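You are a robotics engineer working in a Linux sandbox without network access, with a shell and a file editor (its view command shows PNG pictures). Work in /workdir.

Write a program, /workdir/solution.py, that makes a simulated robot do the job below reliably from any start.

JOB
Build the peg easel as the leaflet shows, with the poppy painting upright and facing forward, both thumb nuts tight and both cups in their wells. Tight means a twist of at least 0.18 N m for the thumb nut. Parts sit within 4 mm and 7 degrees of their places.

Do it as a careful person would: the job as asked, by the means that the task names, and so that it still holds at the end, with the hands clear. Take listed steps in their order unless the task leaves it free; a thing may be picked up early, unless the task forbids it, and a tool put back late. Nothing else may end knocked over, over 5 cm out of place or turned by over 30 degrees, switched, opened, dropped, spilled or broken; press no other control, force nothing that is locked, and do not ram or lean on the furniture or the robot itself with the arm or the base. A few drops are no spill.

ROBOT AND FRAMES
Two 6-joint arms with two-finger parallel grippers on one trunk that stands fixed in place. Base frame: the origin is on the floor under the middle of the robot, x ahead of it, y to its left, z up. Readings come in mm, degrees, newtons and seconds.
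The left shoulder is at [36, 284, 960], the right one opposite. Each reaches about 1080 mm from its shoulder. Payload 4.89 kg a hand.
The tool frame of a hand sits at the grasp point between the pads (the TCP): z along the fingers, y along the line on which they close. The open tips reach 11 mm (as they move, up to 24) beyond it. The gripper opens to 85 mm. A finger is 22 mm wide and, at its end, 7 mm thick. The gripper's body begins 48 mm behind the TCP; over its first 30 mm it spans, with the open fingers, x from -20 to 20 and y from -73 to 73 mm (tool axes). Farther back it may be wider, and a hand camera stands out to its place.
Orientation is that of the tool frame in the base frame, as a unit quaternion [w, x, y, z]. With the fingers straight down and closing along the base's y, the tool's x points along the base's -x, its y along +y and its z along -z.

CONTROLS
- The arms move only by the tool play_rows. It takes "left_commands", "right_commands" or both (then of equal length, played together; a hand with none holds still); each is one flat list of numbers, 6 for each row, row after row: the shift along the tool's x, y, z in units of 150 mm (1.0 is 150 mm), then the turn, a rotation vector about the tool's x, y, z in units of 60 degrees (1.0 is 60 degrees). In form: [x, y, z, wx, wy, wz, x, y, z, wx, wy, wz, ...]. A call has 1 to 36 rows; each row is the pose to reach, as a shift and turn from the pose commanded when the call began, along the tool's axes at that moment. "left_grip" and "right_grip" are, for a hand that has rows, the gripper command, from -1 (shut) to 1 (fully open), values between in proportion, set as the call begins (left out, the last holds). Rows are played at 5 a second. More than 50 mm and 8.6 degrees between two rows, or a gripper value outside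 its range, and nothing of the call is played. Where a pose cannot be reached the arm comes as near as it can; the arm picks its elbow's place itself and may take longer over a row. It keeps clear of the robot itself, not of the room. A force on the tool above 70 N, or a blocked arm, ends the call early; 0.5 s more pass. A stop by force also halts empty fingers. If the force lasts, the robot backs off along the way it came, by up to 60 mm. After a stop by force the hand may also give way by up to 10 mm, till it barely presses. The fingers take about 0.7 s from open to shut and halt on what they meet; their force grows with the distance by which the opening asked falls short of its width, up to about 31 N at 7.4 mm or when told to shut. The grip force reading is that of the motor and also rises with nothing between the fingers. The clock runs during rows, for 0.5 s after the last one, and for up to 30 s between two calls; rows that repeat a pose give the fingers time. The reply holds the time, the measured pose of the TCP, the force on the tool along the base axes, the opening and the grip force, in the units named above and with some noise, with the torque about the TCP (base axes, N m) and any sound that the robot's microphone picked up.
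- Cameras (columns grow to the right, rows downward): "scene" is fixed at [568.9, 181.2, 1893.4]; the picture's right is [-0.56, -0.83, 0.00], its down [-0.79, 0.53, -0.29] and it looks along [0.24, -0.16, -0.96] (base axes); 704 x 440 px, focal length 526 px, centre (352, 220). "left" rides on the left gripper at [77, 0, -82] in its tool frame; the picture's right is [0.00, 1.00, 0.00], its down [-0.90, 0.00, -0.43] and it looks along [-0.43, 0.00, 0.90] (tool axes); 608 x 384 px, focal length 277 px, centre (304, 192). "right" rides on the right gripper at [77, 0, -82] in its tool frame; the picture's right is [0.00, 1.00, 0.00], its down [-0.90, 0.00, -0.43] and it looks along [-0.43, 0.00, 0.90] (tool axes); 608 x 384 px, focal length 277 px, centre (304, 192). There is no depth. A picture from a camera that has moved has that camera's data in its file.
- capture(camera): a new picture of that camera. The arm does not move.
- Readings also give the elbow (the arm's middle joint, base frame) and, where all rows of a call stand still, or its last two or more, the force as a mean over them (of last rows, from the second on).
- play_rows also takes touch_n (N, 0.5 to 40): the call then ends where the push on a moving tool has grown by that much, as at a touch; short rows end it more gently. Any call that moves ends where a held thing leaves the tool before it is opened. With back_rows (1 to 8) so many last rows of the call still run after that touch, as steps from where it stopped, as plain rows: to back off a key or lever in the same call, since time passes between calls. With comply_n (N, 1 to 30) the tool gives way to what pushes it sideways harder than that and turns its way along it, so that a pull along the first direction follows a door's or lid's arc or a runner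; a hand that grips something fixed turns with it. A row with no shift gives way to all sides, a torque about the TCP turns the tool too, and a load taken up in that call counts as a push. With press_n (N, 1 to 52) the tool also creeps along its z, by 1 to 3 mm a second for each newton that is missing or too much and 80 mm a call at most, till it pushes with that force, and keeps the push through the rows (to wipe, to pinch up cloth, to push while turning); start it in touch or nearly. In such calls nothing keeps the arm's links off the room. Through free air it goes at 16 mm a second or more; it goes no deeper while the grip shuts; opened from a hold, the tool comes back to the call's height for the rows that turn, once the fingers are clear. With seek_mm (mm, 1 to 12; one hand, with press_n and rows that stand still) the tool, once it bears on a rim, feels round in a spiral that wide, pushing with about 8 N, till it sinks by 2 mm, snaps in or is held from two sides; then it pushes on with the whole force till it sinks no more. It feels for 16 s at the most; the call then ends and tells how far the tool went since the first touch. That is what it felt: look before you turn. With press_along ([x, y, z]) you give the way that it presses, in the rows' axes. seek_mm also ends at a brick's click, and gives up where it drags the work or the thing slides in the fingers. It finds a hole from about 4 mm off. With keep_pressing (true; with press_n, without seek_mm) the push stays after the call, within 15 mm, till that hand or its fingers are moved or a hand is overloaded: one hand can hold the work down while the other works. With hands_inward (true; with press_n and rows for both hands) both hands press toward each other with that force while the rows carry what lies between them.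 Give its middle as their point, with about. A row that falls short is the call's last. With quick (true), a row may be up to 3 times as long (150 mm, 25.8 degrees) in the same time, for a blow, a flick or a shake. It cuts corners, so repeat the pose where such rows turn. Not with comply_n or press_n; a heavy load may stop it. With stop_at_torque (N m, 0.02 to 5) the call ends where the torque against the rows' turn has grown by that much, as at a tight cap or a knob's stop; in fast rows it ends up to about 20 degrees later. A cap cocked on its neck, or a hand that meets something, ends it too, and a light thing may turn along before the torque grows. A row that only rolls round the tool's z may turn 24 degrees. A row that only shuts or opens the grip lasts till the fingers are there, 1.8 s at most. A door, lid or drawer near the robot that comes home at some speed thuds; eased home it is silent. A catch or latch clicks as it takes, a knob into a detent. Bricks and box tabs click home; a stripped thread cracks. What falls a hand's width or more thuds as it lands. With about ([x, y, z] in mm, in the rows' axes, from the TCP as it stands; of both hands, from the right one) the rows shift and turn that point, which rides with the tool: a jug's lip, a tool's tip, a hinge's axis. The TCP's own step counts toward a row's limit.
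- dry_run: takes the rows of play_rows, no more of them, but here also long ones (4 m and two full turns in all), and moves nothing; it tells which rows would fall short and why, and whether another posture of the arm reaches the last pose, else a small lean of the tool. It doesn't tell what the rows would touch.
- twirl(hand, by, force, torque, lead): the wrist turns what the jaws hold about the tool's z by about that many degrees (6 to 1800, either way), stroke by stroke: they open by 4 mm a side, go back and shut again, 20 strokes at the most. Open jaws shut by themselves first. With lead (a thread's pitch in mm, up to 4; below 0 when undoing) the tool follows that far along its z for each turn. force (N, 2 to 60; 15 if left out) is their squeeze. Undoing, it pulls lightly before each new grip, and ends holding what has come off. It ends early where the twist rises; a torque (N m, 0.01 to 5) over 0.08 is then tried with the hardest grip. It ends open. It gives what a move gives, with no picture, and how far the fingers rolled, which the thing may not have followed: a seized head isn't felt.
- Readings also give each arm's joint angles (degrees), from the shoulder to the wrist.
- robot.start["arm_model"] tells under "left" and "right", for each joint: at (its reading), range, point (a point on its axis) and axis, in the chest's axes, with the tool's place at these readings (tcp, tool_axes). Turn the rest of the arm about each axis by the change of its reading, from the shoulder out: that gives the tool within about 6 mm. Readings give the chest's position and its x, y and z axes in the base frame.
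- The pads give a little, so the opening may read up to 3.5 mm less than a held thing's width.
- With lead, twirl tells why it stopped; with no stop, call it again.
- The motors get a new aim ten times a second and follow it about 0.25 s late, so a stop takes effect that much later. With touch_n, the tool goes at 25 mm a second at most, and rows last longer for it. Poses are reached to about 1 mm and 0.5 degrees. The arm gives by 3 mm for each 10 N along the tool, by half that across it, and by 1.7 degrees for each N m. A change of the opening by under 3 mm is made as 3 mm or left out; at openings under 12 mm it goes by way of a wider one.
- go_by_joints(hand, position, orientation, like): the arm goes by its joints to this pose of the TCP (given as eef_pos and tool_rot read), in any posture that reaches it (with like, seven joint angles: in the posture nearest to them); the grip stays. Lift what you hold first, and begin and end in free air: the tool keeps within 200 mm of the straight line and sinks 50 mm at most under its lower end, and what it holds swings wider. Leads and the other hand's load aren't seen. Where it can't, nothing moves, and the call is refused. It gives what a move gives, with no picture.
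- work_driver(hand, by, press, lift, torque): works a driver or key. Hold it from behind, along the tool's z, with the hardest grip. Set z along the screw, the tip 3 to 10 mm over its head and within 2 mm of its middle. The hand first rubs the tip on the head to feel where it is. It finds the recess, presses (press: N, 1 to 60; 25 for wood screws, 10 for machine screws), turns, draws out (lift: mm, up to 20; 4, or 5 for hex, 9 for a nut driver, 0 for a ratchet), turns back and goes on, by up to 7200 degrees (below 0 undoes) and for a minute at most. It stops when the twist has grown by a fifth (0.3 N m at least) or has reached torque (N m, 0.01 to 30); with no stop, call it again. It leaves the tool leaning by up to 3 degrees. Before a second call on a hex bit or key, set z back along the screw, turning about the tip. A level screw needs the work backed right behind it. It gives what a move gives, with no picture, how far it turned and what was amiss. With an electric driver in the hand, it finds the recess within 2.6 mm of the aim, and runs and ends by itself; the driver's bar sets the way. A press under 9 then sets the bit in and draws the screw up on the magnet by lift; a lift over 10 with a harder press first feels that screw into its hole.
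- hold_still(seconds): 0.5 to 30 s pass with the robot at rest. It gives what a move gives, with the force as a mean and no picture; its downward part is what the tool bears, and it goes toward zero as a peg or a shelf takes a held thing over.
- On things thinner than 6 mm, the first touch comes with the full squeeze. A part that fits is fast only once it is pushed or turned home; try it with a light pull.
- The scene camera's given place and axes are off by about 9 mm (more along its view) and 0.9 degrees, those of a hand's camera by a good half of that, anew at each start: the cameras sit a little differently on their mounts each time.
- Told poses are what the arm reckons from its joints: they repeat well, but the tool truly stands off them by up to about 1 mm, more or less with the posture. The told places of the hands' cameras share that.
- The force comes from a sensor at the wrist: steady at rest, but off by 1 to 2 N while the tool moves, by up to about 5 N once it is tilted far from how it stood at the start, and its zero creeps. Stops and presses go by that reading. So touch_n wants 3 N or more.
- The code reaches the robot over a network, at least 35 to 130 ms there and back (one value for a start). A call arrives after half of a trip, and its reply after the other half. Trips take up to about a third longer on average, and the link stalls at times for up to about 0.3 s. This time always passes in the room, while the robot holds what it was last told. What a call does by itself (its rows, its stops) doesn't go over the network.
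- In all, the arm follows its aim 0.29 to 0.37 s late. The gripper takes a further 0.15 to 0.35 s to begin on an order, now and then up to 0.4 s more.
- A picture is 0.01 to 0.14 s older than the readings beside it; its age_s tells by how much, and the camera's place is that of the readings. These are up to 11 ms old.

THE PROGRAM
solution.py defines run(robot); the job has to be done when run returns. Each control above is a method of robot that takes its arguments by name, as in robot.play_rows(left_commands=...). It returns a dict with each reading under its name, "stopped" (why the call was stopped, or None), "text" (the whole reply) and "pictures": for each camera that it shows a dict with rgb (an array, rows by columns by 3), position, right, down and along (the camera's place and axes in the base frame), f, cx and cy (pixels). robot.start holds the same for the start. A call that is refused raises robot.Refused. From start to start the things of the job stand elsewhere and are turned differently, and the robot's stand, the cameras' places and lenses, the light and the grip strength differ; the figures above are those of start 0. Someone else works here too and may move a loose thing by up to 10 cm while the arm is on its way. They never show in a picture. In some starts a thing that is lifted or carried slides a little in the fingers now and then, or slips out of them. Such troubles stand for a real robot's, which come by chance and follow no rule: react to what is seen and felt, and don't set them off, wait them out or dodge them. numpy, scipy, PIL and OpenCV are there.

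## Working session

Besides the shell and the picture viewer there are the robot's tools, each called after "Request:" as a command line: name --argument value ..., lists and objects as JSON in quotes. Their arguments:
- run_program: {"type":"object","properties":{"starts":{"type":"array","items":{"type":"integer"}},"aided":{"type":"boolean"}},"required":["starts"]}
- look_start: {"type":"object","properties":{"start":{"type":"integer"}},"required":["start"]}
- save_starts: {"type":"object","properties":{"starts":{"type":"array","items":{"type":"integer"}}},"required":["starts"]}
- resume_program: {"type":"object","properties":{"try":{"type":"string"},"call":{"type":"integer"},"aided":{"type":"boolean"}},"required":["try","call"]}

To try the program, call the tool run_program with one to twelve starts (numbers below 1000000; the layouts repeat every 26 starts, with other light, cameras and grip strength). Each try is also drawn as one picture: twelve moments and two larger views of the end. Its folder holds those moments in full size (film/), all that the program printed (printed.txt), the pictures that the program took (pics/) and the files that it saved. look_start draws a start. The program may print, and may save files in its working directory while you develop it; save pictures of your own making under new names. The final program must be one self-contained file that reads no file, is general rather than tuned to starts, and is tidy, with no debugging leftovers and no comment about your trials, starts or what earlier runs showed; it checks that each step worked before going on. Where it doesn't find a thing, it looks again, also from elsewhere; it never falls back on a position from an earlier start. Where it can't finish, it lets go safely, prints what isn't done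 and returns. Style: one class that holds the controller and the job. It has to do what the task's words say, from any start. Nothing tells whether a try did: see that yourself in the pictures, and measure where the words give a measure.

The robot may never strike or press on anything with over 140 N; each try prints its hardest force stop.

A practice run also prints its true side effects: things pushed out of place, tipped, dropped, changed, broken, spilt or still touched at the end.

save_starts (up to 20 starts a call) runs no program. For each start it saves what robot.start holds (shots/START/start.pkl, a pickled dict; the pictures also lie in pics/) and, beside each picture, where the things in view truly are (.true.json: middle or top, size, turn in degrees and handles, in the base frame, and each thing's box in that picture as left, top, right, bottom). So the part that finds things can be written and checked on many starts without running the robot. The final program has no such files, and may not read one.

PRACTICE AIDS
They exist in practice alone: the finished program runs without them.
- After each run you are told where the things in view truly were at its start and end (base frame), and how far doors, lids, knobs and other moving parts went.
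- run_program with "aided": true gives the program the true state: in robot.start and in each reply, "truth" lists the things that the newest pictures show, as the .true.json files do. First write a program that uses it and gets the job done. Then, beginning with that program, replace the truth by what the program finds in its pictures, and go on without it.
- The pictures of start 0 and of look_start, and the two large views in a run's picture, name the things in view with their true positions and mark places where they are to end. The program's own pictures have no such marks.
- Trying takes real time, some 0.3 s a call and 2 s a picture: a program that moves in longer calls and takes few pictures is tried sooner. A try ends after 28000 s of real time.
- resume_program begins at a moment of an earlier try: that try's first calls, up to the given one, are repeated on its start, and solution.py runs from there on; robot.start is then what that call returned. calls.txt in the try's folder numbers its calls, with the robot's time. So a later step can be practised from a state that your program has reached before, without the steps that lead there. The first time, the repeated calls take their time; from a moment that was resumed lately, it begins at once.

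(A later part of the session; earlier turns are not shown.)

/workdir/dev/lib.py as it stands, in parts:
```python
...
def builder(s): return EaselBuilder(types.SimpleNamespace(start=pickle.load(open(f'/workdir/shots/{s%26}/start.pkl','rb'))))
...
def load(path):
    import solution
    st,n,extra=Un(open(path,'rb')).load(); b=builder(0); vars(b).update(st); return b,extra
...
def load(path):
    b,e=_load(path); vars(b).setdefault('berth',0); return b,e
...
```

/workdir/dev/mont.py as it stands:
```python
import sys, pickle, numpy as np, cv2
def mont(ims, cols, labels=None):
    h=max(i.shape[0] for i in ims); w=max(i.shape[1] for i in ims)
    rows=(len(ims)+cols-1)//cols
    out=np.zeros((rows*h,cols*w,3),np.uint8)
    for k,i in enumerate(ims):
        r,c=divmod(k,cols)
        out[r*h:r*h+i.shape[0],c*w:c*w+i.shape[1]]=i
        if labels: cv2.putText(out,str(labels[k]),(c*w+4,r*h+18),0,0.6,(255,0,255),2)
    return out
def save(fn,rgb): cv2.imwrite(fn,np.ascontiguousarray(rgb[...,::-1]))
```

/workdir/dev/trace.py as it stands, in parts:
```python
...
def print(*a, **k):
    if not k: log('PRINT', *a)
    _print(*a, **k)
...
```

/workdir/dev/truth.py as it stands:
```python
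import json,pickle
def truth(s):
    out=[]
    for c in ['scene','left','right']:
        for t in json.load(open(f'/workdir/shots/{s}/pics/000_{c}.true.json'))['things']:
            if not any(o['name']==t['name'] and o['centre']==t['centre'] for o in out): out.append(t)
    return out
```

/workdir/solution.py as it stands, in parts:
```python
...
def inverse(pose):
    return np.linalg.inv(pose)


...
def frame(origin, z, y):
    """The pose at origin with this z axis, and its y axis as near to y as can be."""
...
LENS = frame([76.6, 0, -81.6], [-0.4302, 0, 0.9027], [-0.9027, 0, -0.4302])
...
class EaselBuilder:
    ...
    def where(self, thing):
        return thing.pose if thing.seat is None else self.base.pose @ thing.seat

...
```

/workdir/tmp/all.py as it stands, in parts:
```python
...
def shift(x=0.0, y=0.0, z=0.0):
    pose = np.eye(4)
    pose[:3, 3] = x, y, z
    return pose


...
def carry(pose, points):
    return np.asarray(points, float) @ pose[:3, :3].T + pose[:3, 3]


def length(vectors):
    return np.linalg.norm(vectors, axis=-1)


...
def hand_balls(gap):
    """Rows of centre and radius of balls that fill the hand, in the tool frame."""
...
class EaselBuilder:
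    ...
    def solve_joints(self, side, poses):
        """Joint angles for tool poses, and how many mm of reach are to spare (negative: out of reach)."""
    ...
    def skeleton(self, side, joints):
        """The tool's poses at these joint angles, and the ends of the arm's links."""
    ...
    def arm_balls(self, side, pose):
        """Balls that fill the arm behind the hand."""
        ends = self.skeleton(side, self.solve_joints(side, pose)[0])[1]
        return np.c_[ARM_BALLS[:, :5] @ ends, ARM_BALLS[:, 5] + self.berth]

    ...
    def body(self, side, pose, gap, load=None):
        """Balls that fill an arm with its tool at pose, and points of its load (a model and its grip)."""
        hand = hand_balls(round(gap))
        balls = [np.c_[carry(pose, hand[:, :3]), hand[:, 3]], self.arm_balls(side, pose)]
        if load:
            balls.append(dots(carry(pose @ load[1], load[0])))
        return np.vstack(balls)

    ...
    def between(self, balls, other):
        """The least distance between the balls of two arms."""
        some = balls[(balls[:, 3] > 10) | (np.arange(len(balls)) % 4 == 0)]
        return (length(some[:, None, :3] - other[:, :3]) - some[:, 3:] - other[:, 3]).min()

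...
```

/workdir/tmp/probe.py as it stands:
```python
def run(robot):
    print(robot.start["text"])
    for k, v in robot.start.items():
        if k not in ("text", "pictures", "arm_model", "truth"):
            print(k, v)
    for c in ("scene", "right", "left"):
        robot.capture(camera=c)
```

```bash
cd /workdir; ls runs/085_start5030 runs/085_start5030/pics; grep -n "leant" runs/028_start15/log.txt runs/029_start15/log.txt runs/035_start45/log.txt runs/036_start60/log.txt | cut -c1-500; grep -h "hardest press" runs/*/log.txt runs/*/printed.txt | sort | uniq -c | head
```

```text
runs/085_start5030:
calls.txt
film
film.png
pics
printed.txt
solution.py

runs/085_start5030/pics:
236_scene.json
236_scene.png
237_right.json
237_right.png
238_left.json
238_left.png
runs/028_start15/log.txt:69:[282]     r  {'touch_n': 6} pos [864.2 270.1 801.7] F [ 3.4  1.9 -1.3] T [-0.07  0.23  0.12] gap 22.9  {'the right forearm leant on something, up to 62 N': '', 'hardest press of base, trunk or arm so far': '62 N'}
runs/028_start15/log.txt:70:[283]     r  {'right_grip': -1.0} pos [864.2 270.1 802.2] F [ 3.3  1.7 -1.6] T [-0.02  0.21  0.11] gap 0.0  {'the right forearm leant on something, up to 65 N': '', 'hardest press of base, trunk or arm so far': '65 N'}
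runs/029_start15/log.txt:1:[0] {'stopped': None, 'text': "t: 579.6\nleft_eef_pos: [498.7, 470.0, 1042.6]\nleft_tool_rot: [0.001, 0.002, 1.0, -0.001]\nleft_force: [-0.2, 1.9, 0.3]\nleft_torque: [-0.26, -0.04, -0.01]\nleft_finger_gap: 85.1\nleft_gripper_force: 0.1\nleft_joint angles: [-24.1, -7.7, 0.0, 112.1, 104.3, 89.9, -24.3]\nleft_elbow: [11.1, 389.9, 1381.0]\nright_eef_pos: [863.9, 269.9, 801.6]\nright_tool_rot: [0.441, -0.336, 0.814, 0.176]\nright_force: [3.4, 1.9, -1.3]\nright_torque: [-0.0
runs/035_start45/log.txt:454:[785]     r  {'touch_n': 21} pos [875.5 -57.  802.4] F [-3.3  2.4 16.9] T [ 0.07  0.04 -0.09] gap 33.7  {'the right forearm leant on something, up to 23 N': ''}
runs/036_start60/log.txt:442:[855] SETBACK in travel : the right arm was stopped: the arm leant on something
runs/036_start60/log.txt:443:[855] PRINT Setback: the right arm was stopped: the arm leant on something.
runs/036_start60/log.txt:444:[856] SETBACK in recover : the right arm was stopped: the arm leant on something
runs/036_start60/log.txt:445:[856] PRINT Setback: the right arm was stopped: the arm leant on something.
runs/036_start60/log.txt:450:[870] SETBACK in travel : the right arm was stopped: the arm leant on something
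runs/036_start60/log.txt:451:[870] PRINT Setback: the right arm was stopped: the arm leant on something.
runs/036_start60/log.txt:452:[871] SETBACK in recover : the right arm was stopped: the arm leant on something
runs/036_start60/log.txt:453:[871] PRINT Setback: the right arm was stopped: the arm leant on something.
runs/036_start60/log.txt:458:[883] SETBACK in travel : the right arm was stopped: the arm leant on something
runs/036_start60/log.txt:459:[883] PRINT Setback: the right arm was stopped: the arm leant on something.
runs/036_start60/log.txt:460:[884] SETBACK in recover : the right arm was stopped: the arm leant on something
runs/036_start60/log.txt:461:[884] PRINT Setback: the right arm was stopped: the arm leant on something.
runs/036_start60/log.txt:466:[896] SETBACK in travel : the right arm was stopped: the arm leant on something
runs/036_start60/log.txt:467:[896] PRINT Setback: the right arm was stopped: the arm leant on something.
runs/036_start60/log.txt:468:[897] SETBACK in recover : the right arm was stopped: the arm leant on something
runs/036_start60/log.txt:469:[897] PRINT Setback: the right arm was stopped: the arm leant on something.
      1 [0] {'stopped': None, 'text': "t: 579.6\nleft_eef_pos: [498.7, 470.0, 1042.6]\nleft_tool_rot: [0.001, 0.002, 1.0, -0.001]\nleft_force: [-0.2, 1.9, 0.3]\nleft_torque: [-0.26, -0.04, -0.01]\nleft_finger_gap: 85.1\nleft_gripper_force: 0.1\nleft_joint angles: [-24.1, -7.7, 0.0, 112.1, 104.3, 89.9, -24.3]\nleft_elbow: [11.1, 389.9, 1381.0]\nright_eef_pos: [863.9, 269.9, 801.6]\nright_tool_rot: [0.441, -0.336, 0.814, 0.176]\nright_force: [3.4, 1.9, -1.3]\nright_torque: [-0.07, 0.23, 0.12]\nright_finger_gap: 22.9\nright_gripper_force: 0.1\nright_joint angles: [30.8, 86.6, 0.0, 23.4, 165.9, 78.8, -8.1]\nright_elbow: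 [420.8, -197.0, 984.9]\nright joints allow a turn about the tool's z of: [180.0, -160.0]\nthe right forearm leant on something, up to 62 N\nchest position: [-1.8, -0.2, 959.9]\nchest axes: [[1.0, 0.0, 0.0019], [0.0, 1.0, 0.0003], [-0.0019, -0.0003, 1.0]]\nhardest press of base, trunk or arm so far: 62 N", 't': 579.6, 'left_eef_pos': [498.7, 470.0, 1042.6], 'left_tool_rot': [0.001, 0.002, 1.0, -0.001], 'left_force': [-0.2, 1.9, 0.3], 'left_torque': [-0.26, -0.04, -0.01], 'left_finger_gap': 85.1, 'left_gripper_force': 0.1, 'left_joint angles': [-24.1, -7.7, 0.0, 112.1, 104.3, 89.9, -24.3], 'left_elbow': [11.1, 389.9, 1381.0], 'right_eef_pos': [863.9, 269.9, 801.6], 'right_tool_rot': [0.441, -0.336, 0.814, 0.176], 'right_force': [3.4, 1.9, -1.3], 'right_torque': [-0.07, 0.23, 0.12], 'right_finger_gap': 22.9, 'right_gripper_force': 0.1, 'right_joint angles': [30.8, 86.6, 0.0, 23.4, 165.9, 78.8, -8.1], 'right_elbow': [420.8, -197.0, 984.9], "right joints allow a turn about the tool's z of": [180.0, -160.0], 'the right forearm leant on something, up to 62 N': '', 'chest position': [-1.8, -0.2, 959.9], 'chest axes': [[1.0, 0.0, 0.0019], [0.0, 1.0, 0.0003], [-0.0019, -0.0003, 1.0]], 'hardest press of base, trunk or arm so far': '62 N'}
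      1 [282]     r  {'touch_n': 6} pos [864.2 270.1 801.7] F [ 3.4  1.9 -1.3] T [-0.07  0.23  0.12] gap 22.9  {'the right forearm leant on something, up to 62 N': '', 'hardest press of base, trunk or arm so far': '62 N'}
      1 [283]     r  {'right_grip': -1.0} pos [864.2 270.1 802.2] F [ 3.3  1.7 -1.6] T [-0.02  0.21  0.11] gap 0.0  {'the right forearm leant on something, up to 65 N': '', 'hardest press of base, trunk or arm so far': '65 N'}
      1 [297]     r  {'touch_n': 6} pos [ 875.  -402.3  768.4] F [ 0.3 -0.4  0.3] T [ 0.07  0.06 -0.03] gap 68.4  {'hardest press of base, trunk or arm so far': '67 N'}
      1 [298]     r  {'right_grip': -1.0} pos [ 875.  -402.3  768.5] F [ 0.4 -0.2  0.3] T [ 0.05  0.14 -0.03] gap 53.9  {'hardest press of base, trunk or arm so far': '67 N'}
      1 [302]     r  {'right_grip': 0.6} pos [ 670.9 -103.7 1066.4] F [ 0.3 -0.5 -0.1] T [ 0.1   0.04 -0.01] gap 68.4  heard: thud, thud, thud {'heard': 'thud, thud, thud', 'hardest press of base, trunk or arm so far': '67 N'}
      1 [303]     r  {'right_grip': -1.0} pos [ 671.1 -103.9 1066.8] F [ 0.4 -0.8 -0.4] T [0.12 0.06 0.  ] gap 0.0  {'hardest press of base, trunk or arm so far': '67 N'}
      1 [339]     l  {'touch_n': 6} pos [800.  289.5 767.7] F [-0.5  1.   2.8] T [-0.22  0.02  0.  ] gap 40.0  {'hardest press of base, trunk or arm so far': '67 N'}
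      1 [340]     l  {'left_grip': -1.0} pos [800.7 289.3 769.6] F [-0.1  0.9  5.5] T [-0.26 -0.05 -0.03] gap 26.0  {'hardest press of base, trunk or arm so far': '67 N'}
      1 [347]     l  {'left_grip': -0.06} pos [ 728.1   23.1 1009.4] F [ 0.5  1.1 -0.3] T [-0.14  0.06 -0.05] gap 39.6  heard: thud {'heard': 'thud', 'hardest press of base, trunk or arm so far': '67 N'}
```

View /workdir/runs/085_start5030/film.png

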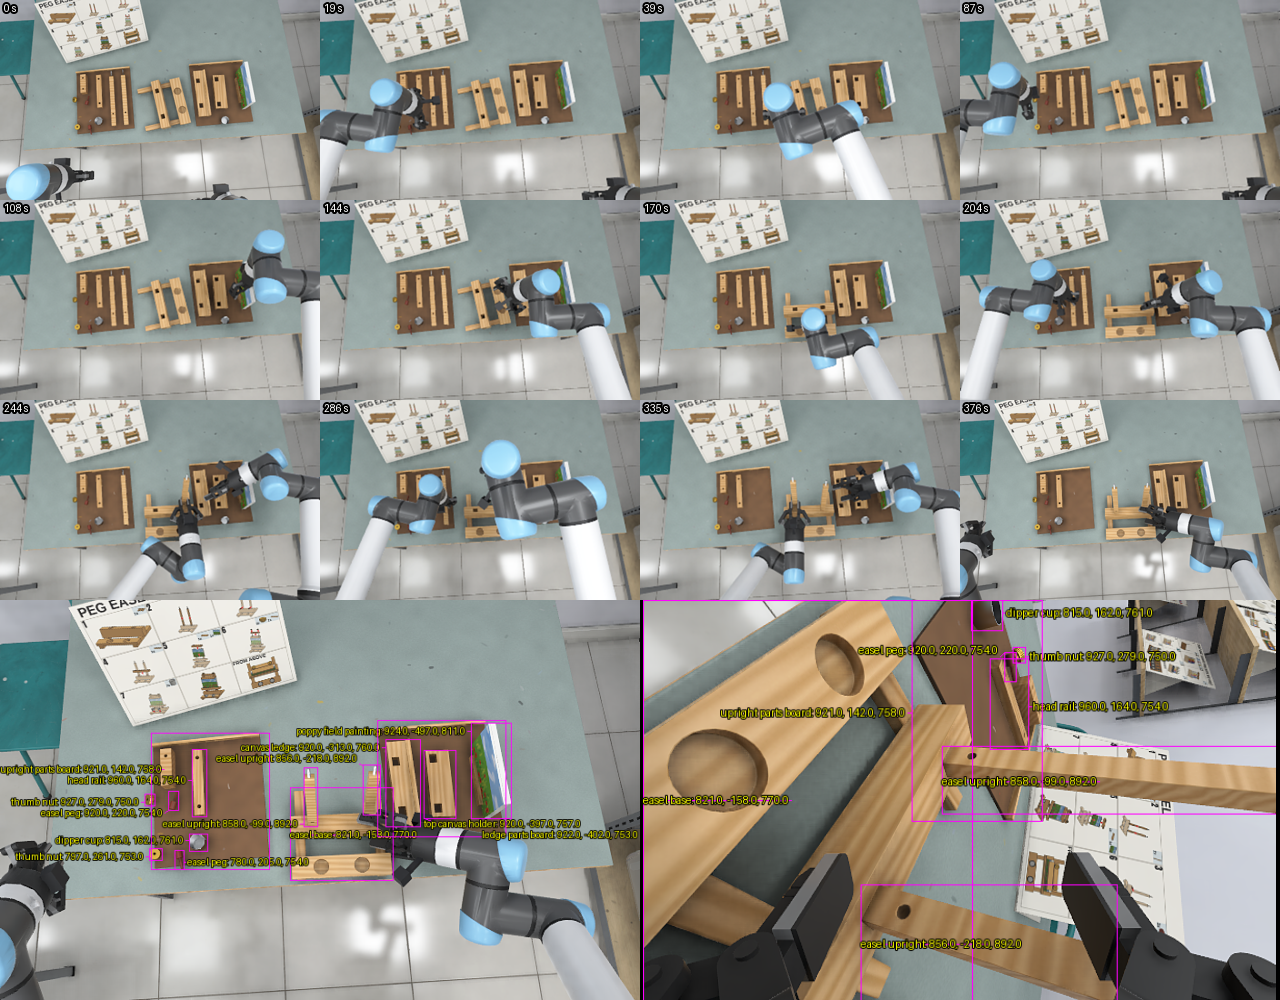

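```bash
cd /workdir; cp tmp/probe.py solution.py
```

```text
(no output)
```

Request:
resume_program --try "084_start5030" --call 202

```text
start 5030: the program ran to its end; ended at 371 s after 3 calls; force stops 0; side effects: none; picture: runs/086_start5030/film.png
truly, at the start (base frame, mm): easel base middle [876.0, -131.0, 770.0], turned 9.0 degrees; easel upright middle [926.0, 102.0, 754.0], turned -87.0 degrees; easel peg middle [920.0, 219.0, 754.0], turned -106.0 degrees; dipper cup middle [815.0, 162.0, 761.0], turned -87.0 degrees; easel upright middle [929.0, 46.0, 754.0], turned -87.0 degrees; easel peg middle [780.0, 203.0, 754.0], turned 103.0 degrees; dipper cup middle [784.0, -401.0, 761.0], turned 95.0 degrees; canvas ledge middle [920.0, -313.0, 760.0], turned 1.0 degrees; poppy field painting middle [924.0, -497.0, 811.0], turned -179.0 degrees; top canvas holder middle [920.0, -397.0, 757.0], turned -1.0 degrees; head rail middle [960.0, 164.0, 754.0], turned 3.0 degrees; thumb nut middle [797.0, 261.0, 753.0], turned 3.0 degrees; thumb nut middle [927.0, 279.0, 750.0], turned 69.0 degrees; upright parts board middle [921.0, 142.0, 758.0], turned -87.0 degrees
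truly, at the end (base frame, mm): easel base middle [821.0, -158.0, 770.0], turned -91.0 degrees; easel upright middle [856.0, -218.0, 892.0], turned -91.0 degrees; easel peg middle [920.0, 220.0, 754.0], turned -106.0 degrees; dipper cup middle [815.0, 162.0, 761.0], turned -87.0 degrees; easel upright middle [858.0, -99.0, 892.0], turned -91.0 degrees; easel peg middle [780.0, 205.0, 754.0], turned 103.0 degrees; canvas ledge middle [920.0, -313.0, 760.0], turned 1.0 degrees; poppy field painting middle [924.0, -497.0, 811.0], turned -179.0 degrees; top canvas holder middle [920.0, -397.0, 757.0], turned -1.0 degrees; head rail middle [960.0, 164.0, 754.0], turned 3.0 degrees; thumb nut middle [797.0, 261.0, 753.0], turned 3.0 degrees; thumb nut middle [927.0, 279.0, 750.0], turned 69.0 degrees; ledge parts board middle [922.0, -402.0, 753.0], turned -89.0 degrees; upright parts board middle [921.0, 142.0, 758.0], turned -87.0 degrees
t: 371.2
left_eef_pos: [694.6, -66.9, 950.1]
left_tool_rot: [0.218, 0.685, 0.116, 0.686]
left_force: [0.6, -0.6, 0.7]
left_torque: [0.02, 0.21, 0.05]
left_finger_gap: 30.1
left_gripper_force: 0.0
left_joint angles: [36.1, 60.9, 0.0, 85.1, 238.3, 118.1, -153.8]
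left_elbow: [356.0, 195.9, 1167.1]
right_eef_pos: [798.3, -214.8, 862.6]
right_tool_rot: [0.034, 0.257, 0.81, 0.526]
right_force: [-0.2, 0.7, -0.9]
right_torque: [0.12, -0.05, -0.02]
right_finger_gap: 85.0
right_gripper_force: 0.0
right_joint angles: [-11.4, 47.2, 0.0, 95.1, 161.2, 28.1, 35.2]
right_elbow: [367.3, -475.0, 1249.0]
left joints allow a turn about the tool's z of: [20.0, -330.0]
the left forearm leant on something, up to 34 N
chest position: [0.0, -0.2, 959.9]
chest axes: [[1.0, 0.0, 0.0], [0.0, 1.0, 0.0], [0.0, 0.0, 1.0]]
hardest press of base, trunk or arm so far: 46 N
stopped None
t 371.2
left_eef_pos [694.6, -66.9, 950.1]
left_tool_rot [0.218, 0.685, 0.116, 0.686]
left_force [0.6, -0.6, 0.7]
left_torque [0.02, 0.21, 0.05]
left_finger_gap 30.1
left_gripper_force 0.0
left_joint angles [36.1, 60.9, 0.0, 85.1, 238.3, 118.1, -153.8]
left_elbow [356.0, 195.9, 1167.1]
right_eef_pos [798.3, -214.8, 862.6]
right_tool_rot [0.034, 0.257, 0.81, 0.526]
right_force [-0.2, 0.7, -0.9]
right_torque [0.12, -0.05, -0.02]
right_finger_gap 85.0
right_gripper_force 0.0
right_joint angles [-11.4, 47.2, 0.0, 95.1, 161.2, 28.1, 35.2]
right_elbow [367.3, -475.0, 1249.0]
left joints allow a turn about the tool's z of [20.0, -330.0]
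the left forearm leant on something, up to 34 N 
chest position [0.0, -0.2, 959.9]
chest axes [[1.0, 0.0, 0.0], [0.0, 1.0, 0.0], [0.0, 0.0, 1.0]]
hardest press of base, trunk or arm so far 46 N
```

```bash
cd /workdir; cp tmp/clean_084.py solution.py; ls runs | tail -3; ls runs/086_start5030/pics; sed -n 1333,1535p solution.py
```

```text
084_start5035
085_start5030
086_start5030
235_scene.json
235_scene.png
236_right.json
236_right.png
237_left.json
237_left.png
    # ------------------------------------------------------------ looking

    def survey(self, jitter):
        """Pictures of the whole table from both hands."""
        views = [(800, 440, 330, -10, 8), (840, 280, 300, -80, 5), (830, 40, 320, -70, -12),
                 (810, 60, 320, 0, 0), (820, 90, 290, 100, 8), (800, 300, 320, 70, 12)]
        pictures = []
        for side, sign in SIDES.items():
            if self.held[side]:
                continue
            self.park_other(side)
            for view in views:
                x, y, distance, yaw, pitch = view + jitter * self.random.normal(size=5) * [30, 40, 15, 15, 5]
                pose = turn("z", yaw * sign) @ turn("y", pitch) @ DOWN
                pose = shift(*[x, y * sign, self.table.height] - carry(pose @ LENS, [0, -36, distance + 10])) @ pose
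                if self.route(side, pose) is not None:
                    self.travel(side, pose, gap=85)
                    pictures.append(self.capture(side))
        return pictures

    def calibrate(self, pictures, things, reaches, slack=0):
        """Fits how the cameras sit on the hands together with the poses of things."""
        unknowns = [self.unknown(self.mount, side, [5, 5, 6, 0.6, 0.6, 0.6]) for side in SIDES]
        for thing in things:
            flat = thing.model is BASE or thing.model is BOARD
            unknowns.append(self.freedom(thing, [10, 10, 0.05, 0.05, 0.05, 5] if flat else [3, 3, 2, 2, 2, 2]))
        self.fit(pictures, unknowns, reaches, slack)

    def find_base(self, pictures):
        """Finds the base, and with it roughly how the cameras sit on the hands."""
        for pose in self.outline_guesses(BASE, BASE.rests[0], pictures, self.window(), 3):
            base, self.mount = self.new_thing(BASE, pose), {side: EYE for side in SIDES}
            self.calibrate(pictures, [base], (4, 4, 3, 2, 1.5, 1.5), slack=14)
            if self.likeness(pictures, base) > self.enough(BASE):
                self.base, self.things = base, [base]
                return

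    def sharpen(self, pictures):
        """Calibrates the cameras on all large things that are known, and then takes out each picture's own drift."""
        things, drifts = [t for t in self.things if t.model.colour in ("wood", "board")], self.drifts(pictures)
        self.calibrate(pictures, things, (3, 2, 1.5))
        self.fit(pictures, drifts, (3, 2, 1.5), also=things)

    def find_edges(self, pictures):
        """Finds the table's near edge, and the foot of the leaflet behind the boards."""
        boards = np.mean([board.pose[0, 3] for board in self.all_of(BOARD)])
        grid = self.grid(((boards - 290, -500), (boards - 165, 500)), 2.0)
        edges = self.slopes_from_above(pictures, "canvas", grid, self.table.height).real.mean(1)
        self.table.near, self.table.far = grid[0][np.argmax(edges), 0], boards + 170

    def window(self, beyond=0):
        """The corners of the part of the table on which things are looked for."""
        near, far = self.table.near or 600, self.table.far or 1060
        return np.array([(near, -590 - beyond), (far + beyond, 590 + beyond)])

    def find_all(self, model, count, pictures):
        """Adds things of a model to the known ones, till there are count of them."""
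        rests = model.rests if self.doubt else model.rests[:1]
        for likeness, thing in self.search(model, pictures, self.window(), rests, 3 + 2 * count + self.doubt):
            if likeness > self.enough(model) and len(self.all_of(model)) < count and not self.crowded(thing):
                self.things.append(thing)
        if model is BOARD and len(self.all_of(model)) == count:
            self.sharpen(pictures)
            self.find_edges(pictures)

    def take_stock(self):
        """Finds the table's edge and every part, looking again from other places for what is missing."""
        pictures = self.survey(jitter=False)
        self.trim_cameras(pictures)
        self.balance_cameras(pictures)
        for self.doubt in range(4):
            if self.doubt:
                pictures += self.survey(jitter=True)
            if self.base:
                self.sharpen(pictures)
            else:
                self.find_base(pictures)
            for model, count in STOCK:
                if self.base and len(self.all_of(model)) < count:
                    self.find_all(model, count, pictures)
            missing = [model.name for model, count in STOCK if len(self.all_of(model)) < count]
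            if not missing:
                break
        else:
            raise Setback("not found: " + ", ".join(missing))
        self.sharpen(pictures)
        self.things.append(self.new_thing(RACK, self.all_of(PAINTING)[0].pose))

    def vantage(self, side, points, distance, slants, taken=(), without=None, coming=()):
        """A tool pose within easy reach that shows the points well, from another side than the eyes taken.

        It keeps clear of the poses that the other tool is coming to.
        """
        centre, other = points.mean(0), np.vstack([self.other_arm(side, pose) for pose in [None, *coming]])
        balls = self.body(OTHER[side], self.aim[OTHER[side]], self.gap(OTHER[side]))
        things = [(t.model, self.where(t)) for t in self.things if t is not without]
        rolls = np.array([turn("z", roll) for roll in range(0, 360, 30)])
        poses, costs = [], []
        for slant, azimuth in product({*slants, min(slants) - 15}, range(0, 360, 20)):
            ray = shift(*centre) @ turn("z", azimuth) @ turn("y", 180 - slant)
            alike = sum(max(0, 1 - angle(-ray[:3, 2], before - centre) / 60) for before in taken)
            for scale in (1, 1.25, 1.6):
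                hid = 1 - self.unblocked(carry(ray, [0, 0, -scale * distance]), points, balls, things).mean()
                poses += list(ray @ rolls @ shift(0, 0.12 * scale * distance, -scale * distance) @ inverse(LENS))
                costs += [5 * hid + 4 * alike + 3 * (scale - 1) + 0.7 * (slant not in slants)] * len(rolls)
        joints, spare = self.solve_joints(side, poses)
        effort = length((joints - self.solve_joints(side, self.aim[side])[0]) * [1, 1, 0.6, 0.6, 0.6, 0.3])
        order = [k for k in np.argsort(costs + effort / 100 + [self.shake() for _ in poses]) if spare[k] > 10]
        clear = (poses[k] for k in order if self.free_room(side, poses[k], other, 85) > 14)
        return next((pose for pose in islice(clear, 6) if self.route(side, pose) is not None), None)

    def look_at(self, side, points, distance, count, slants=(20, 35), without=None):
        """Up to count pictures of the points from different sides."""
        pictures = []
        for _ in range(count):
            taken = [picture.told[:3, 3] for picture in pictures]
            pose = self.vantage(side, points, distance, slants, taken, without)
            if pose is None:
                self.park_other(side)
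                pose = self.vantage(side, points, distance, slants, taken, without)
            if pose is None and not pictures and self.park(side):
                pose = self.vantage(side, points, distance, slants, taken, without)
            if pose is not None:
                self.travel(side, pose, gap=85)
                pictures.append(self.capture(side))
        return pictures

    def loose(self):
        return [t for t in self.things if t.seat is None and t.model.grasps and not self.is_held(t)]

    def is_gone(self, pictures, thing):
        """Whether the pictures show a thing's place well, and the thing is not there."""
        shown = sum(self.in_sight(p, carry(thing.pose, thing.model.cloud), thing).mean() for p in pictures
                    if length(p.told[:3, 3] - self.middle(thing)) < 380)
        if shown < 1.3 or self.likeness(pictures, thing) > 0.8 * thing.model.enough:
            return False
        before = thing.pose
        if self.settle(pictures, thing, rough=True) > thing.model.enough:
            return False
        thing.pose = before
        return True

    def lose(self, thing):
        """Books a thing as fallen to the table, to be looked for."""
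        thing.pose, thing.seat = shift(*self.middle(thing)[:2], self.table.height) @ thing.model.rests[0], None
        thing.fell = True
        self.lost.append(thing)

    def free_hand(self, thing):
        """The empty hand that is nearest to a thing."""
        empty = [side for side in SIDES if not self.held[side]]
        return max(empty, key=lambda side: SIDES[side] * (self.middle(thing)[1] - 1))

    def candidates(self, thing, pictures, window, count):
        """Where in the window a known thing may be instead: pairs of likeness and pose, the best first."""
        everything, family = self.things, self.family(thing)
        self.things = [t for t in everything if not any(t is member for member in family)]
        try:
            found = self.search(thing.model, pictures, window, thing.model.rests, count) if pictures else []
            return [(likeness, t.pose) for likeness, t in found if not self.crowded(t)]
        finally:
            self.things = everything

    def find_again(self, thing):
        """Looks for a thing that is missed, round its place and then all over the table; tells whether it has moved."""
        model, centre = thing.model, np.r_[self.middle(thing)[:2], self.table.height + 10]
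        side, distance = self.free_hand(thing), 330 if len(self.family(thing)) == 1 else 470
        around = centre + np.vstack([ring(70, 8)[0], ring(130, 8)[0]])
        pictures = []
        for reach in (150, 1000, 1000):
            if reach < 1000:
                pictures += self.look_at(side, around, distance, 3, (10, 25), thing)
            else:
                pictures += self.survey(jitter=len(pictures) > 3)
            window = np.clip([centre[:2] - reach, centre[:2] + reach], *self.window(90))
            for likeness, pose in self.candidates(thing, pictures, window, 5):
                if likeness > self.enough(model):
                    thing.pose = pose
                    return length((self.middle(thing) - centre)[:2]) > 8
        raise Setback(f"the {model.name} cannot be found")

    def inspect(self, thing, side):
        """Measures a loose thing from close by, and follows up whatever is seen to have been moved."""
        model = thing.model
        for _ in range(3):
            pictures = self.look_at(side, carry(thing.pose, model.cloud[::3]), 165 + 0.7 * model.radius,
                                    3 if model.round else 2, without=thing)
            if model is PAINTING and thing.fell and not self.lies_flat(thing):
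                pictures += self.look_at(side, carry(thing.pose, FIELD), 230, 1, STEEP)
                self.turn_by_motif(pictures, thing)
            others = [t for t in self.loose() if t is not thing and self.is_gone(pictures, t)]
            best = self.unstick(pictures, thing, self.settle(pictures, thing, rough=True))
            if (model.round or self.lies_flat(thing)) and best < 0.8:
                window = self.middle(thing)[:2] + np.array([[-1], [1]]) * (30 if model.round else 70)
                for likeness, pose in self.candidates(thing, pictures, window, 2):
                    if likeness > best:
                        best, thing.pose = likeness, pose
            moved = [self.find_again(other) for other in others + [thing] * int(best < self.enough(model))]
            if best >= self.enough(model) and not any(moved):
                return pictures
        raise Setback(f"the {model.name} cannot be made out")

    # ------------------------------------------------------------ choosing grasps
```

View /workdir/runs/086_start5030/pics/235_scene.png

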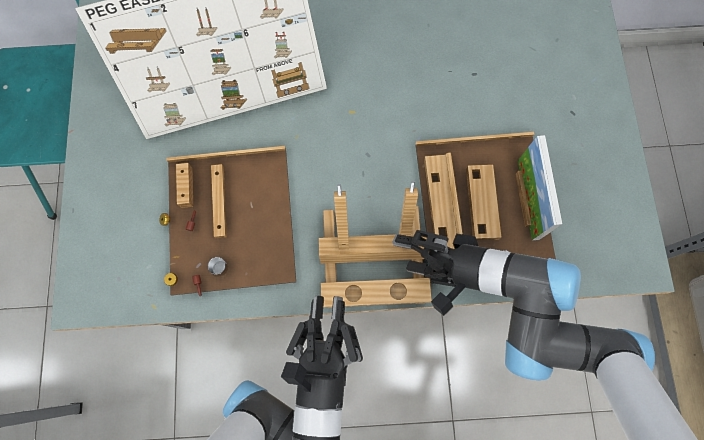

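```bash
cd /workdir; cat > tmp/lean.py <<'E'
exec(open('/workdir/dev/lib.py').read())
b=builder(5030)
def P(p,q):
    T=shift(*p); T[:3,:3]=Rotation.from_quat(np.roll(q,-1)).as_matrix(); return T
L=P([694.6,-66.9,950.1],[0.218,0.685,0.116,0.686]); R=P([798.3,-214.8,862.6],[0.034,0.257,0.81,0.526])
j=b.solve_joints('left',L)[0]; print(j, b.links['left'])
print(b.skeleton('left',j)[1]); print(L)
print(b.skeleton('right',b.solve_joints('right',R)[0])[1])
A=b.arm_balls('left',L); print(A)
H=hand_balls(30); H=np.c_[carry(L,H[:,:3]),H[:,3]]
D=length(H[:,None,:3]-A[None,5:15,:3])-H[:,None,3]-A[None,5:15,3]
i,k=np.unravel_index(D.argmin(),D.shape); print('own',D.min(),hand_balls(30)[i],k); print(D.min(0))
print('other',b.between(b.body('left',L,30),b.body('right',R,85)))
print(b.robot.start['arm_model']['left'])
E
python tmp/lean.py
```

```text
[  36.03   60.92   85.16  238.37  117.99 -153.84] namespace(root=array([ 59.8, 420. , 960.2]), upper=np.float64(424.97048954079384), fore=np.float64(391.96113326286707), offset=np.float64(-134.05199999999996), wrist=np.float64(100.06409582277226), hand=np.float64(242.11097858003882), limits=array([[-170.,  170.],
       [ -95.,  112.],
       [   2.,  164.],
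       [ -66.,  273.],
       [-170.,  170.],
       [-175.,  175.]]))
[[  59.8   420.    960.2 ]
 [ 360.16  201.57 1166.77]
 [ 537.09   72.91  841.54]
 [ 458.25  -35.51  841.54]
 [ 455.01  -33.15  941.53]]
[[  0.03  -0.14   0.99 694.6 ]
 [  0.46  -0.88  -0.14 -66.9 ]
 [  0.89   0.46   0.04 950.1 ]
 [  0.     0.     0.     1.  ]]
[[  59.8  -420.    960.2 ]
 [ 366.11 -481.98 1248.21]
 [ 600.34 -529.38  937.51]
 [ 626.91 -398.07  937.51]
 [ 719.53 -416.81  970.14]]
[[  71.07  246.06 1022.17  100.  ]
 [ 131.14  202.37 1063.49  100.  ]
 [ 191.21  158.68 1104.8   100.  ]
 [ 236.27  125.92 1135.79  100.  ]
 [ 281.32   93.16 1166.77  100.  ]
 [ 360.16  201.57 1166.77   92.  ]
 [ 379.82  187.28 1130.64   92.  ]
 [ 399.48  172.98 1094.5    91.33]
 [ 419.14  158.68 1058.36   86.  ]
 [ 438.8   144.39 1022.23   80.67]
 [ 458.46  130.09  986.09   75.33]
 [ 478.12  115.79  949.95   70.  ]
 [ 497.77  101.5   913.82   64.67]
 [ 517.43   87.2   877.68   59.33]
 [ 537.09   72.91  841.54   54.  ]
 [ 552.86   94.59  841.54   66.  ]
 [ 513.44   40.38  841.54   66.  ]
 [ 485.85    2.43  841.54   66.  ]
 [ 458.25  -35.51  841.54   66.  ]
 [ 459.06  -36.1   816.55   64.  ]
 [ 456.63  -34.33  891.53   64.  ]]
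own 15.285460138202794 [   0.    0. -242.   64.] 7
[177.54 139.29 103.4   74.71  49.9   29.93  16.96  15.29  26.5   49.24]
other 135.97353060146747
{'at': [13.89, 17.5, 0.0, 91.02, 108.47, 90.1, 13.8], 'range': [[-170.0, 170.0], [-95.0, 112.0], [0.0, 0.0], [2.0, 164.0], [-66.0, 273.0], [-170.0, 170.0], [-175.0, 175.0]], 'point': [[60.0, 420.0, 0.0], [26.9, 286.0, 0.0], [26.9, 286.0, 0.0], [182.4, 382.5, 405.3], [543.2, 293.3, 280.8], [512.7, 170.0, 280.8], [609.8, 146.2, 180.7]], 'axis': [[0.0, 0.0, -1.0], [0.24, 0.9708, 0.0], [0.0, 0.0, 0.0], [0.24, 0.9708, 0.0], [-0.24, -0.9708, 0.0], [0.9708, -0.24, -0.0009], [0.0004, -0.0019, 1.0]], 'slides': [False, False, False, False, False, False, False], 'tcp': [609.7, 146.5, 38.6], 'tool_axes': [[-1.0, 0.0015, 0.0004], [0.0015, 1.0, 0.0019], [-0.0004, 0.0019, -1.0]]}
```

```bash
cd /workdir; cat > tmp/lean.py <<'E'
exec(open('/workdir/dev/lib.py').read())
b=builder(5030)
s=json.load(open('runs/086_start5030/pics/235_scene.json'))
def back(u,v,z=740):
    r=np.array(s['along'])+(u-352)/s['f']*np.array(s['right'])+(v-220)/s['f']*np.array(s['down']); p=np.array(s['position']); return p+r*(z-p[2])/r[2]
for u,v in ((54,329),(200,322),(290,317),(470,305),(672,293),(333,292),(353,293),(398,291)): print(u,v,back(u,v))
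for n in (197,201,205,213,217,220,224,229):
    q=json.load(open(f'runs/084_start5030/pics/{n}_left.json')); T=frame(q['position'],q['along'],q['down'])@inverse(LENS)
    j=b.solve_joints('left',T)[0]; A=b.arm_balls('left',T)
    print(n,T[:3,3],j); print(A[14:17].round())
    for near in (680,690,700,710): 
        h=A[:,2]-740; bf=np.maximum(near-A[:,0],0); print('   ',near,(np.where(bf>0,np.hypot(np.maximum(h,0),bf),h)-A[:,3]).min().round(1),end='')
    print()
E
python tmp/lean.py; sed -n 1535,1718p solution.py
```

```text
54 329 [716.49 485.28 740.  ]
200 322 [710.88 188.5  740.  ]
290 317 [708.78   4.51 740.  ]
470 305 [ 708.62 -366.66  740.  ]
672 293 [ 705.43 -787.7   740.  ]
333 292 [754.04 -86.35 740.  ]
353 293 [ 749.23 -127.62  740.  ]
398 291 [ 747.18 -221.1   740.  ]
197 [841.25 -93.38 874.95] [  32.29   76.24   54.25  212.13  119.04 -175.27]
[[661.  40. 807.  54.]
 [675.  63. 807.  66.]
 [639.   6. 807.  66.]]
    680 0.9    690 2.4    700 5.2    710 9.3
201 [840.7  -93.28 874.83] [  32.34   76.38   54.13  212.39  119.21 -175.28]
[[661.  40. 806.  54.]
 [675.  62. 806.  66.]
 [639.   6. 806.  66.]]
    680 -0.2    690 1.3    700 4.3    710 8.4
205 [844.06 -93.6  887.07] [  32.18   75.19   54.37  211.14  118.92 -175.24]
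[[663.  40. 819.  54.]
 [678.  63. 819.  66.]
 [642.   6. 819.  66.]]
    680 13.2    690 14.1    700 16.3    710 19.5
213 [842.1  -94.1  879.16] [  32.16   75.73   54.61  211.93  118.42 -175.31]
[[661.  42. 811.  54.]
 [676.  64. 811.  66.]
 [640.   8. 811.  66.]]
    680 5.4    690 6.7    700 9.3    710 13.1
217 [842.28 -93.91 879.05] [  32.13   75.73   54.61  211.94  118.38 -175.32]
[[662.  42. 811.  54.]
 [676.  65. 811.  66.]
 [640.   8. 811.  66.]]
    680 5.3    690 6.6    700 9.2    710 13.0
220 [841.04 -93.54 874.62] [  32.19   76.29   54.4   212.61  118.54 -175.46]
[[661.  42. 805.  54.]
 [675.  64. 805.  66.]
 [639.   8. 805.  66.]]
    680 -0.4    690 1.1    700 4.0    710 8.2
224 [837.01 -95.8  865.89] [  33.22   78.29   51.8   212.44  122.01 -175.21]
[[659.  28. 794.  54.]
 [673.  50. 794.  66.]
 [637.  -6. 794.  66.]]
    680 -11.6    690 -9.5    700 -5.8    710 -0.8
229 [835.25 -95.51 861.17] [  33.28   79.21   51.23  213.78  122.08 -175.57]
[[658.  27. 786.  54.]
 [673.  50. 786.  66.]
 [636.  -6. 786.  66.]]
    680 -19.9    690 -17.4    700 -13.0    710 -7.3
    # ------------------------------------------------------------ choosing grasps

    def shake(self):
        """A random extra cost that grows with the setbacks, so that another way gets its turn."""
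        return self.doubt * self.random.random()

    def strain(self, side, poses, gap, without=(), brush=0.0):
        """The cost of the tool passing through poses: low with room and reach to spare, infinite without."""
        joints, spare = self.solve_joints(side, poses)
        if spare.min() < 3 or np.abs(np.diff(joints, axis=0)).max() > 60:
            return np.inf
        least = 40.0
        for pose in poses:
            balls = self.body(side, pose, gap)
            balls[:, 3] += 4 * (balls[:, 3] > 12)
            least = min(least, self.room(balls, without, ground=6) + brush)
            if least < 1.2:
                return np.inf
        roll = np.abs(joints[:, 5]).max()
        return 8 / least + 20 / (spare.min() + 5) + roll / 400 + max(roll - 155, 0) / 8 + self.shake()

    def can_shut(self, side, tool, width, thing):
        """Whether the fingers get to a thing of this width without taking another one that lies between them."""
        return self.room_among(self.body(side, tool, width), [thing] + self.all_of(BOARD)) > -0.5

    def pick_options(self, side, thing, pose):
        """For each grasp that can take the thing at pose: its cost, the thing's pose as a twin, and the opening."""
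        options, family = {}, self.family(thing)
        if thing.model.round and abs(pose[2, 2]) < 0.99:
            pose = frame(pose[:3, 3], pose[:3, 2], np.cross(UP, pose[:3, 2]))
        for index, grasp in enumerate(thing.model.grasps):
            tools = [(pose @ twin, pose @ twin @ grasp.pose) for twin in thing.model.twins]
            tools = [pair for pair in tools if pair[1][2, 2] < -0.5 and abs(pair[1][2, 1]) < 0.8]
            for place, tool in tools:
                path = [tool, tool @ shift(z=-20), tool @ shift(z=-60), shift(z=40) @ tool]
                for margin, brush, extra in ((14, 0, 0), (7, 0, 1), (6, 2.5, 6)):
                    cost = extra + 2 * (1 + tool[2, 2]) + 2 * abs(tool[2, 1]) + grasp.cost
                    if cost < options.get(index, [np.inf])[0]:
                        cost += self.strain(side, path, grasp.width + margin, family[:1], brush)
                        if cost < options.get(index, [np.inf])[0] and self.can_shut(side, tool, grasp.width, thing):
                            options[index] = (cost, place, grasp.width + margin)
        return options

    def seat_of(self, task, twin, height=0.0):
        """A part's pose on the base, height mm short of its seat, as the uprights that take it really stand."""
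        pose = shift(*-height * task.way) @ task.seat @ twin
        hosts = [t for t in self.all_of(UPRIGHT) if t.seat is not None and np.sign(t.seat[0, 3]) in task.hosts]
        if not hosts:
            return pose
        top = UPRIGHT.cloud[UPRIGHT.cloud[:, 2] > 170]
        meant, real = (np.vstack([carry(getattr(t, key), top) for t in hosts]) for key in ("meant", "seat"))
        rotation = Rotation.align_vectors(real - real.mean(0), meant - meant.mean(0))[0]
        return shift(*real.mean(0)) @ spin(rotation.as_rotvec(degrees=True)) @ shift(*-meant.mean(0)) @ pose

    def approach(self, task, twin, grip, height):
        """The tool pose that holds a part height mm short of its seat."""
        return self.base.pose @ self.seat_of(task, twin, height) @ inverse(grip)

    def stop_short(self, task, grip, width):
        """How far from its seat a part comes to a stop: a nut at its thread, a peg where the fingertips would touch."""
        if task.model is not PEG:
            return THREAD_LENGTH * (task.model is NUT)
        corners = carry(inverse(grip), [[x, 0, tip(width)] for x in (-11, 11)])
        return max(0.0, 2 - corners[:, 2].min())

    def seat_option(self, side, thing, task, grip, width, brush=0.0, twins=None):
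        """The cost of mounting a part that is held with this grip, and the twin of its seat that is easiest."""
        short = self.stop_short(task, grip, width)
        heights = np.linspace(short * (task.model is PEG), task.entry + 25, 3 + int(task.entry / 40))
        best = (np.inf, None)
        if short > 13 or task.model is NUT and angle(grip[:3, 2], -UP) > 8:
            return best
        for twin in twins or task.model.twins:
            path = [self.approach(task, twin, grip, height) for height in heights]
            if path[0][2, 2] < 0.1:
                cost = self.strain(side, [path[0] @ shift(z=-45)] + path, width + 10, [thing], brush)
                best = min(best, (cost, twin), key=lambda option: option[0])
        return best

    def seat_costs(self, thing, task):
        return {side: [self.seat_option(side, thing, task, inverse(grasp.pose), grasp.width)[0]
                       for grasp in thing.model.grasps] for side in SIDES}

    def choose(self, thing, pose, follow_costs):
        """The cheapest way to take a thing at pose, given what each grasp costs afterwards; None if there is none."""
        plans = [Record(cost=cost + follow_costs[side][index], side=side, grasp=thing.model.grasps[index], pose=place,
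                        opening=opening)
                 for side in SIDES if min(follow_costs[side]) < np.inf
                 for index, (cost, place, opening) in self.pick_options(side, thing, pose).items()]
        return min((plan for plan in plans if plan.cost < np.inf), key=lambda plan: plan.cost, default=None)

    def free_places(self, thing, rest, toward):
        """Poses in which a thing would rest clear of everything else; roomy ones with y near toward come first."""
        model, places, boards = thing.model, [], self.all_of(BOARD)
        window = (self.table.near + 50, -495), (self.table.near + 300, 500)
        for (x, y), yaw in product(np.dstack(self.grid(window, 45)).reshape(-1, 2),
                                   range(0, 360, 360 if model.round and abs(rest[2, 2]) > 0.99 else 45)):
            pose = shift(x, y, self.table.height) @ turn("z", yaw) @ rest
            points = carry(pose, model.cloud[::2])
            over = np.min([(np.abs(carry(inverse(b.pose), points)[:, :2]) - [150, 130]).max(1) for b in boards], 0)
            if points[:, 0].min() > self.table.near + 25 and (over.min() > 6 or over.max() < -12):
                lift = BOARD_THICKNESS * (over.max() < 0)
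                room = min(self.room_among(dots(points + lift * UP), [thing] + boards, 40),
                           distances(points, self.site, FOOTPRINT).min())
                if room > 12:
                    remote = abs(x - self.table.near - 110) + 0.6 * abs(y - toward)
                    places.append((remote / 10 - room, len(places), shift(z=lift) @ pose))
        return [place[2] for place in sorted(places)]

    def choose_detour(self, thing, seat_costs):
        """The cheapest way to take a thing and lay it anew that leads on to a grasp that can mount it, or None."""
        def options(pose):
            return {(side, k): option for side in SIDES for k, option in self.pick_options(side, thing, pose).items()}

        now, places = options(thing.pose), {}
        later = {(side, k): cost for side in SIDES for k, cost in enumerate(seat_costs[side])}
        stops = [options(place) for rest in thing.model.lays for toward in (thing.pose[1, 3], 0) if now
                 for place in self.free_places(thing, rest, toward)[:24]]
        for stop in 3 * stops:
            onward = min((cost + later[key] for key, (cost, _, _) in stop.items()), default=np.inf) + 5
            for key, (cost, place, _) in stop.items():
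                if cost + onward < later[key]:
                    later[key], places[key] = cost + onward, place
        plans = [Record(cost=cost + later[side, k], side=side, grasp=thing.model.grasps[k], pose=pose, opening=opening,
                        place=places[side, k])
                 for (side, k), (cost, pose, opening) in now.items() if (side, k) in places]
        return min(plans, key=lambda plan: plan.cost, default=None)

    def choose_drag(self, thing):
        """A way to draw a hemmed-in thing out with the fingertips on its top; None if there is none."""
        model, boards = thing.model, self.all_of(BOARD)
        place, half, is_rod = model.solids[0]
        points, bulk = carry(thing.pose, model.cloud) + 3 * UP, carry(thing.pose, place[:3, 3])
        top = bulk + 99 * UP * crossing(bulk[None], bulk + 99 * UP, thing.pose @ place, half, is_rod)[1]
        least, moves = min(self.room_among(dots(points), [thing]), 2) - 0.5, []
        for move in np.vstack([ring(distance, 16)[0] for distance in (20, 35, 55)]):
            way = np.vstack([points + share * move for share in (0.25, 0.5, 0.75, 1)])
            if self.room_among(dots(way), [thing]) > least and (bulk + move)[0] > self.table.near + 40:
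                room = self.room_among(dots(points + move), [thing] + boards, 60)
                moves.append((length(move) / 8 - room - 3 * self.shake(), len(moves), move))
        plans, gap = [], 22 * (model is CUP and thing.pose[2, 2] > 0.6)
        for _, _, move in sorted(moves)[:10]:
            is_free = any(self.pick_options(side, thing, shift(*move) @ thing.pose) for side in SIDES)
            for side, yaw, tilt in product(SIDES, range(0, 360, 30), (0, 25, -25)):
                tool = shift(*top + 0.2 * abs(tilt) * UP) @ turn("z", yaw) @ turn("y", 180 + tilt) @ shift(z=-tip(gap))
                path = [tool @ shift(z=-50), tool, shift(*move) @ tool, shift(*move) @ tool @ shift(z=-50)]
                cost = self.strain(side, path, gap, [thing]) + abs(tilt) / 10 + 10 * (not is_free)
                plans.append(Record(cost=cost, side=side, tool=tool, move=move, gap=gap))
            if min(plan.cost for plan in plans) < 10:
                break
        return min((plan for plan in plans if plan.cost < np.inf), key=lambda plan: plan.cost, default=None)

    def base_at(self, pose):
        """Points of the base, and of what is built on it, if it stood at pose."""
        return dots(carry(pose @ inverse(self.base.pose), self.cloud(self.base)))

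    def choose_carry(self, goal):
        """A hand, a grasp and a low way by which the base gets to goal; None if there is none."""
        base, plans = self.base, []
        family = self.family(base)
        rotation = untwist(inverse(base.pose) @ goal)[5]
        ways = []
        for yaw in (rotation, rotation - 360 * np.sign(rotation))[:1 + (abs(rotation) > 150)]:
            for lift, early in product((14, 28, 48), (1, 0.5, 2)):
                steps = np.linspace(0, 1, 6 + int(abs(yaw) / 8))
                way = [shift(*(goal - base.pose)[:3, 3] * t ** early + lift * UP) @ base.pose @ turn("z", yaw * t)
                       for t in steps]
                clouds = [self.base_at(pose) for pose in way]
                rooms = [self.room(cloud, self.things) for cloud in clouds]
                if self.room_among(np.vstack(clouds), family) > 6 and min(rooms) > min(6, rooms[0] - 5):
                    ways += [way + [goal]] * int(self.room_among(self.base_at(goal), family) > 1)
                    break
        for side, way in product(SIDES, ways):
            for index, (cost, _, opening) in self.pick_options(side, base, base.pose).items():
                grasp = BASE.grasps[index]
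                path = [pose @ grasp.pose for pose in way] + [goal @ grasp.pose @ shift(z=-60)]
                start, base.pose = base.pose, goal
                cost += self.strain(side, path[-3:], opening, family[:1], brush=4)
                base.pose = start
                cost += self.strain(side, path, opening, family)
                plans.append(Record(cost=cost, side=side, grasp=grasp, pose=base.pose, opening=opening, way=way))
        return min((plan for plan in plans if plan.cost < np.inf), key=lambda plan: plan.cost, default=None)

    # ------------------------------------------------------------ taking and setting down
```

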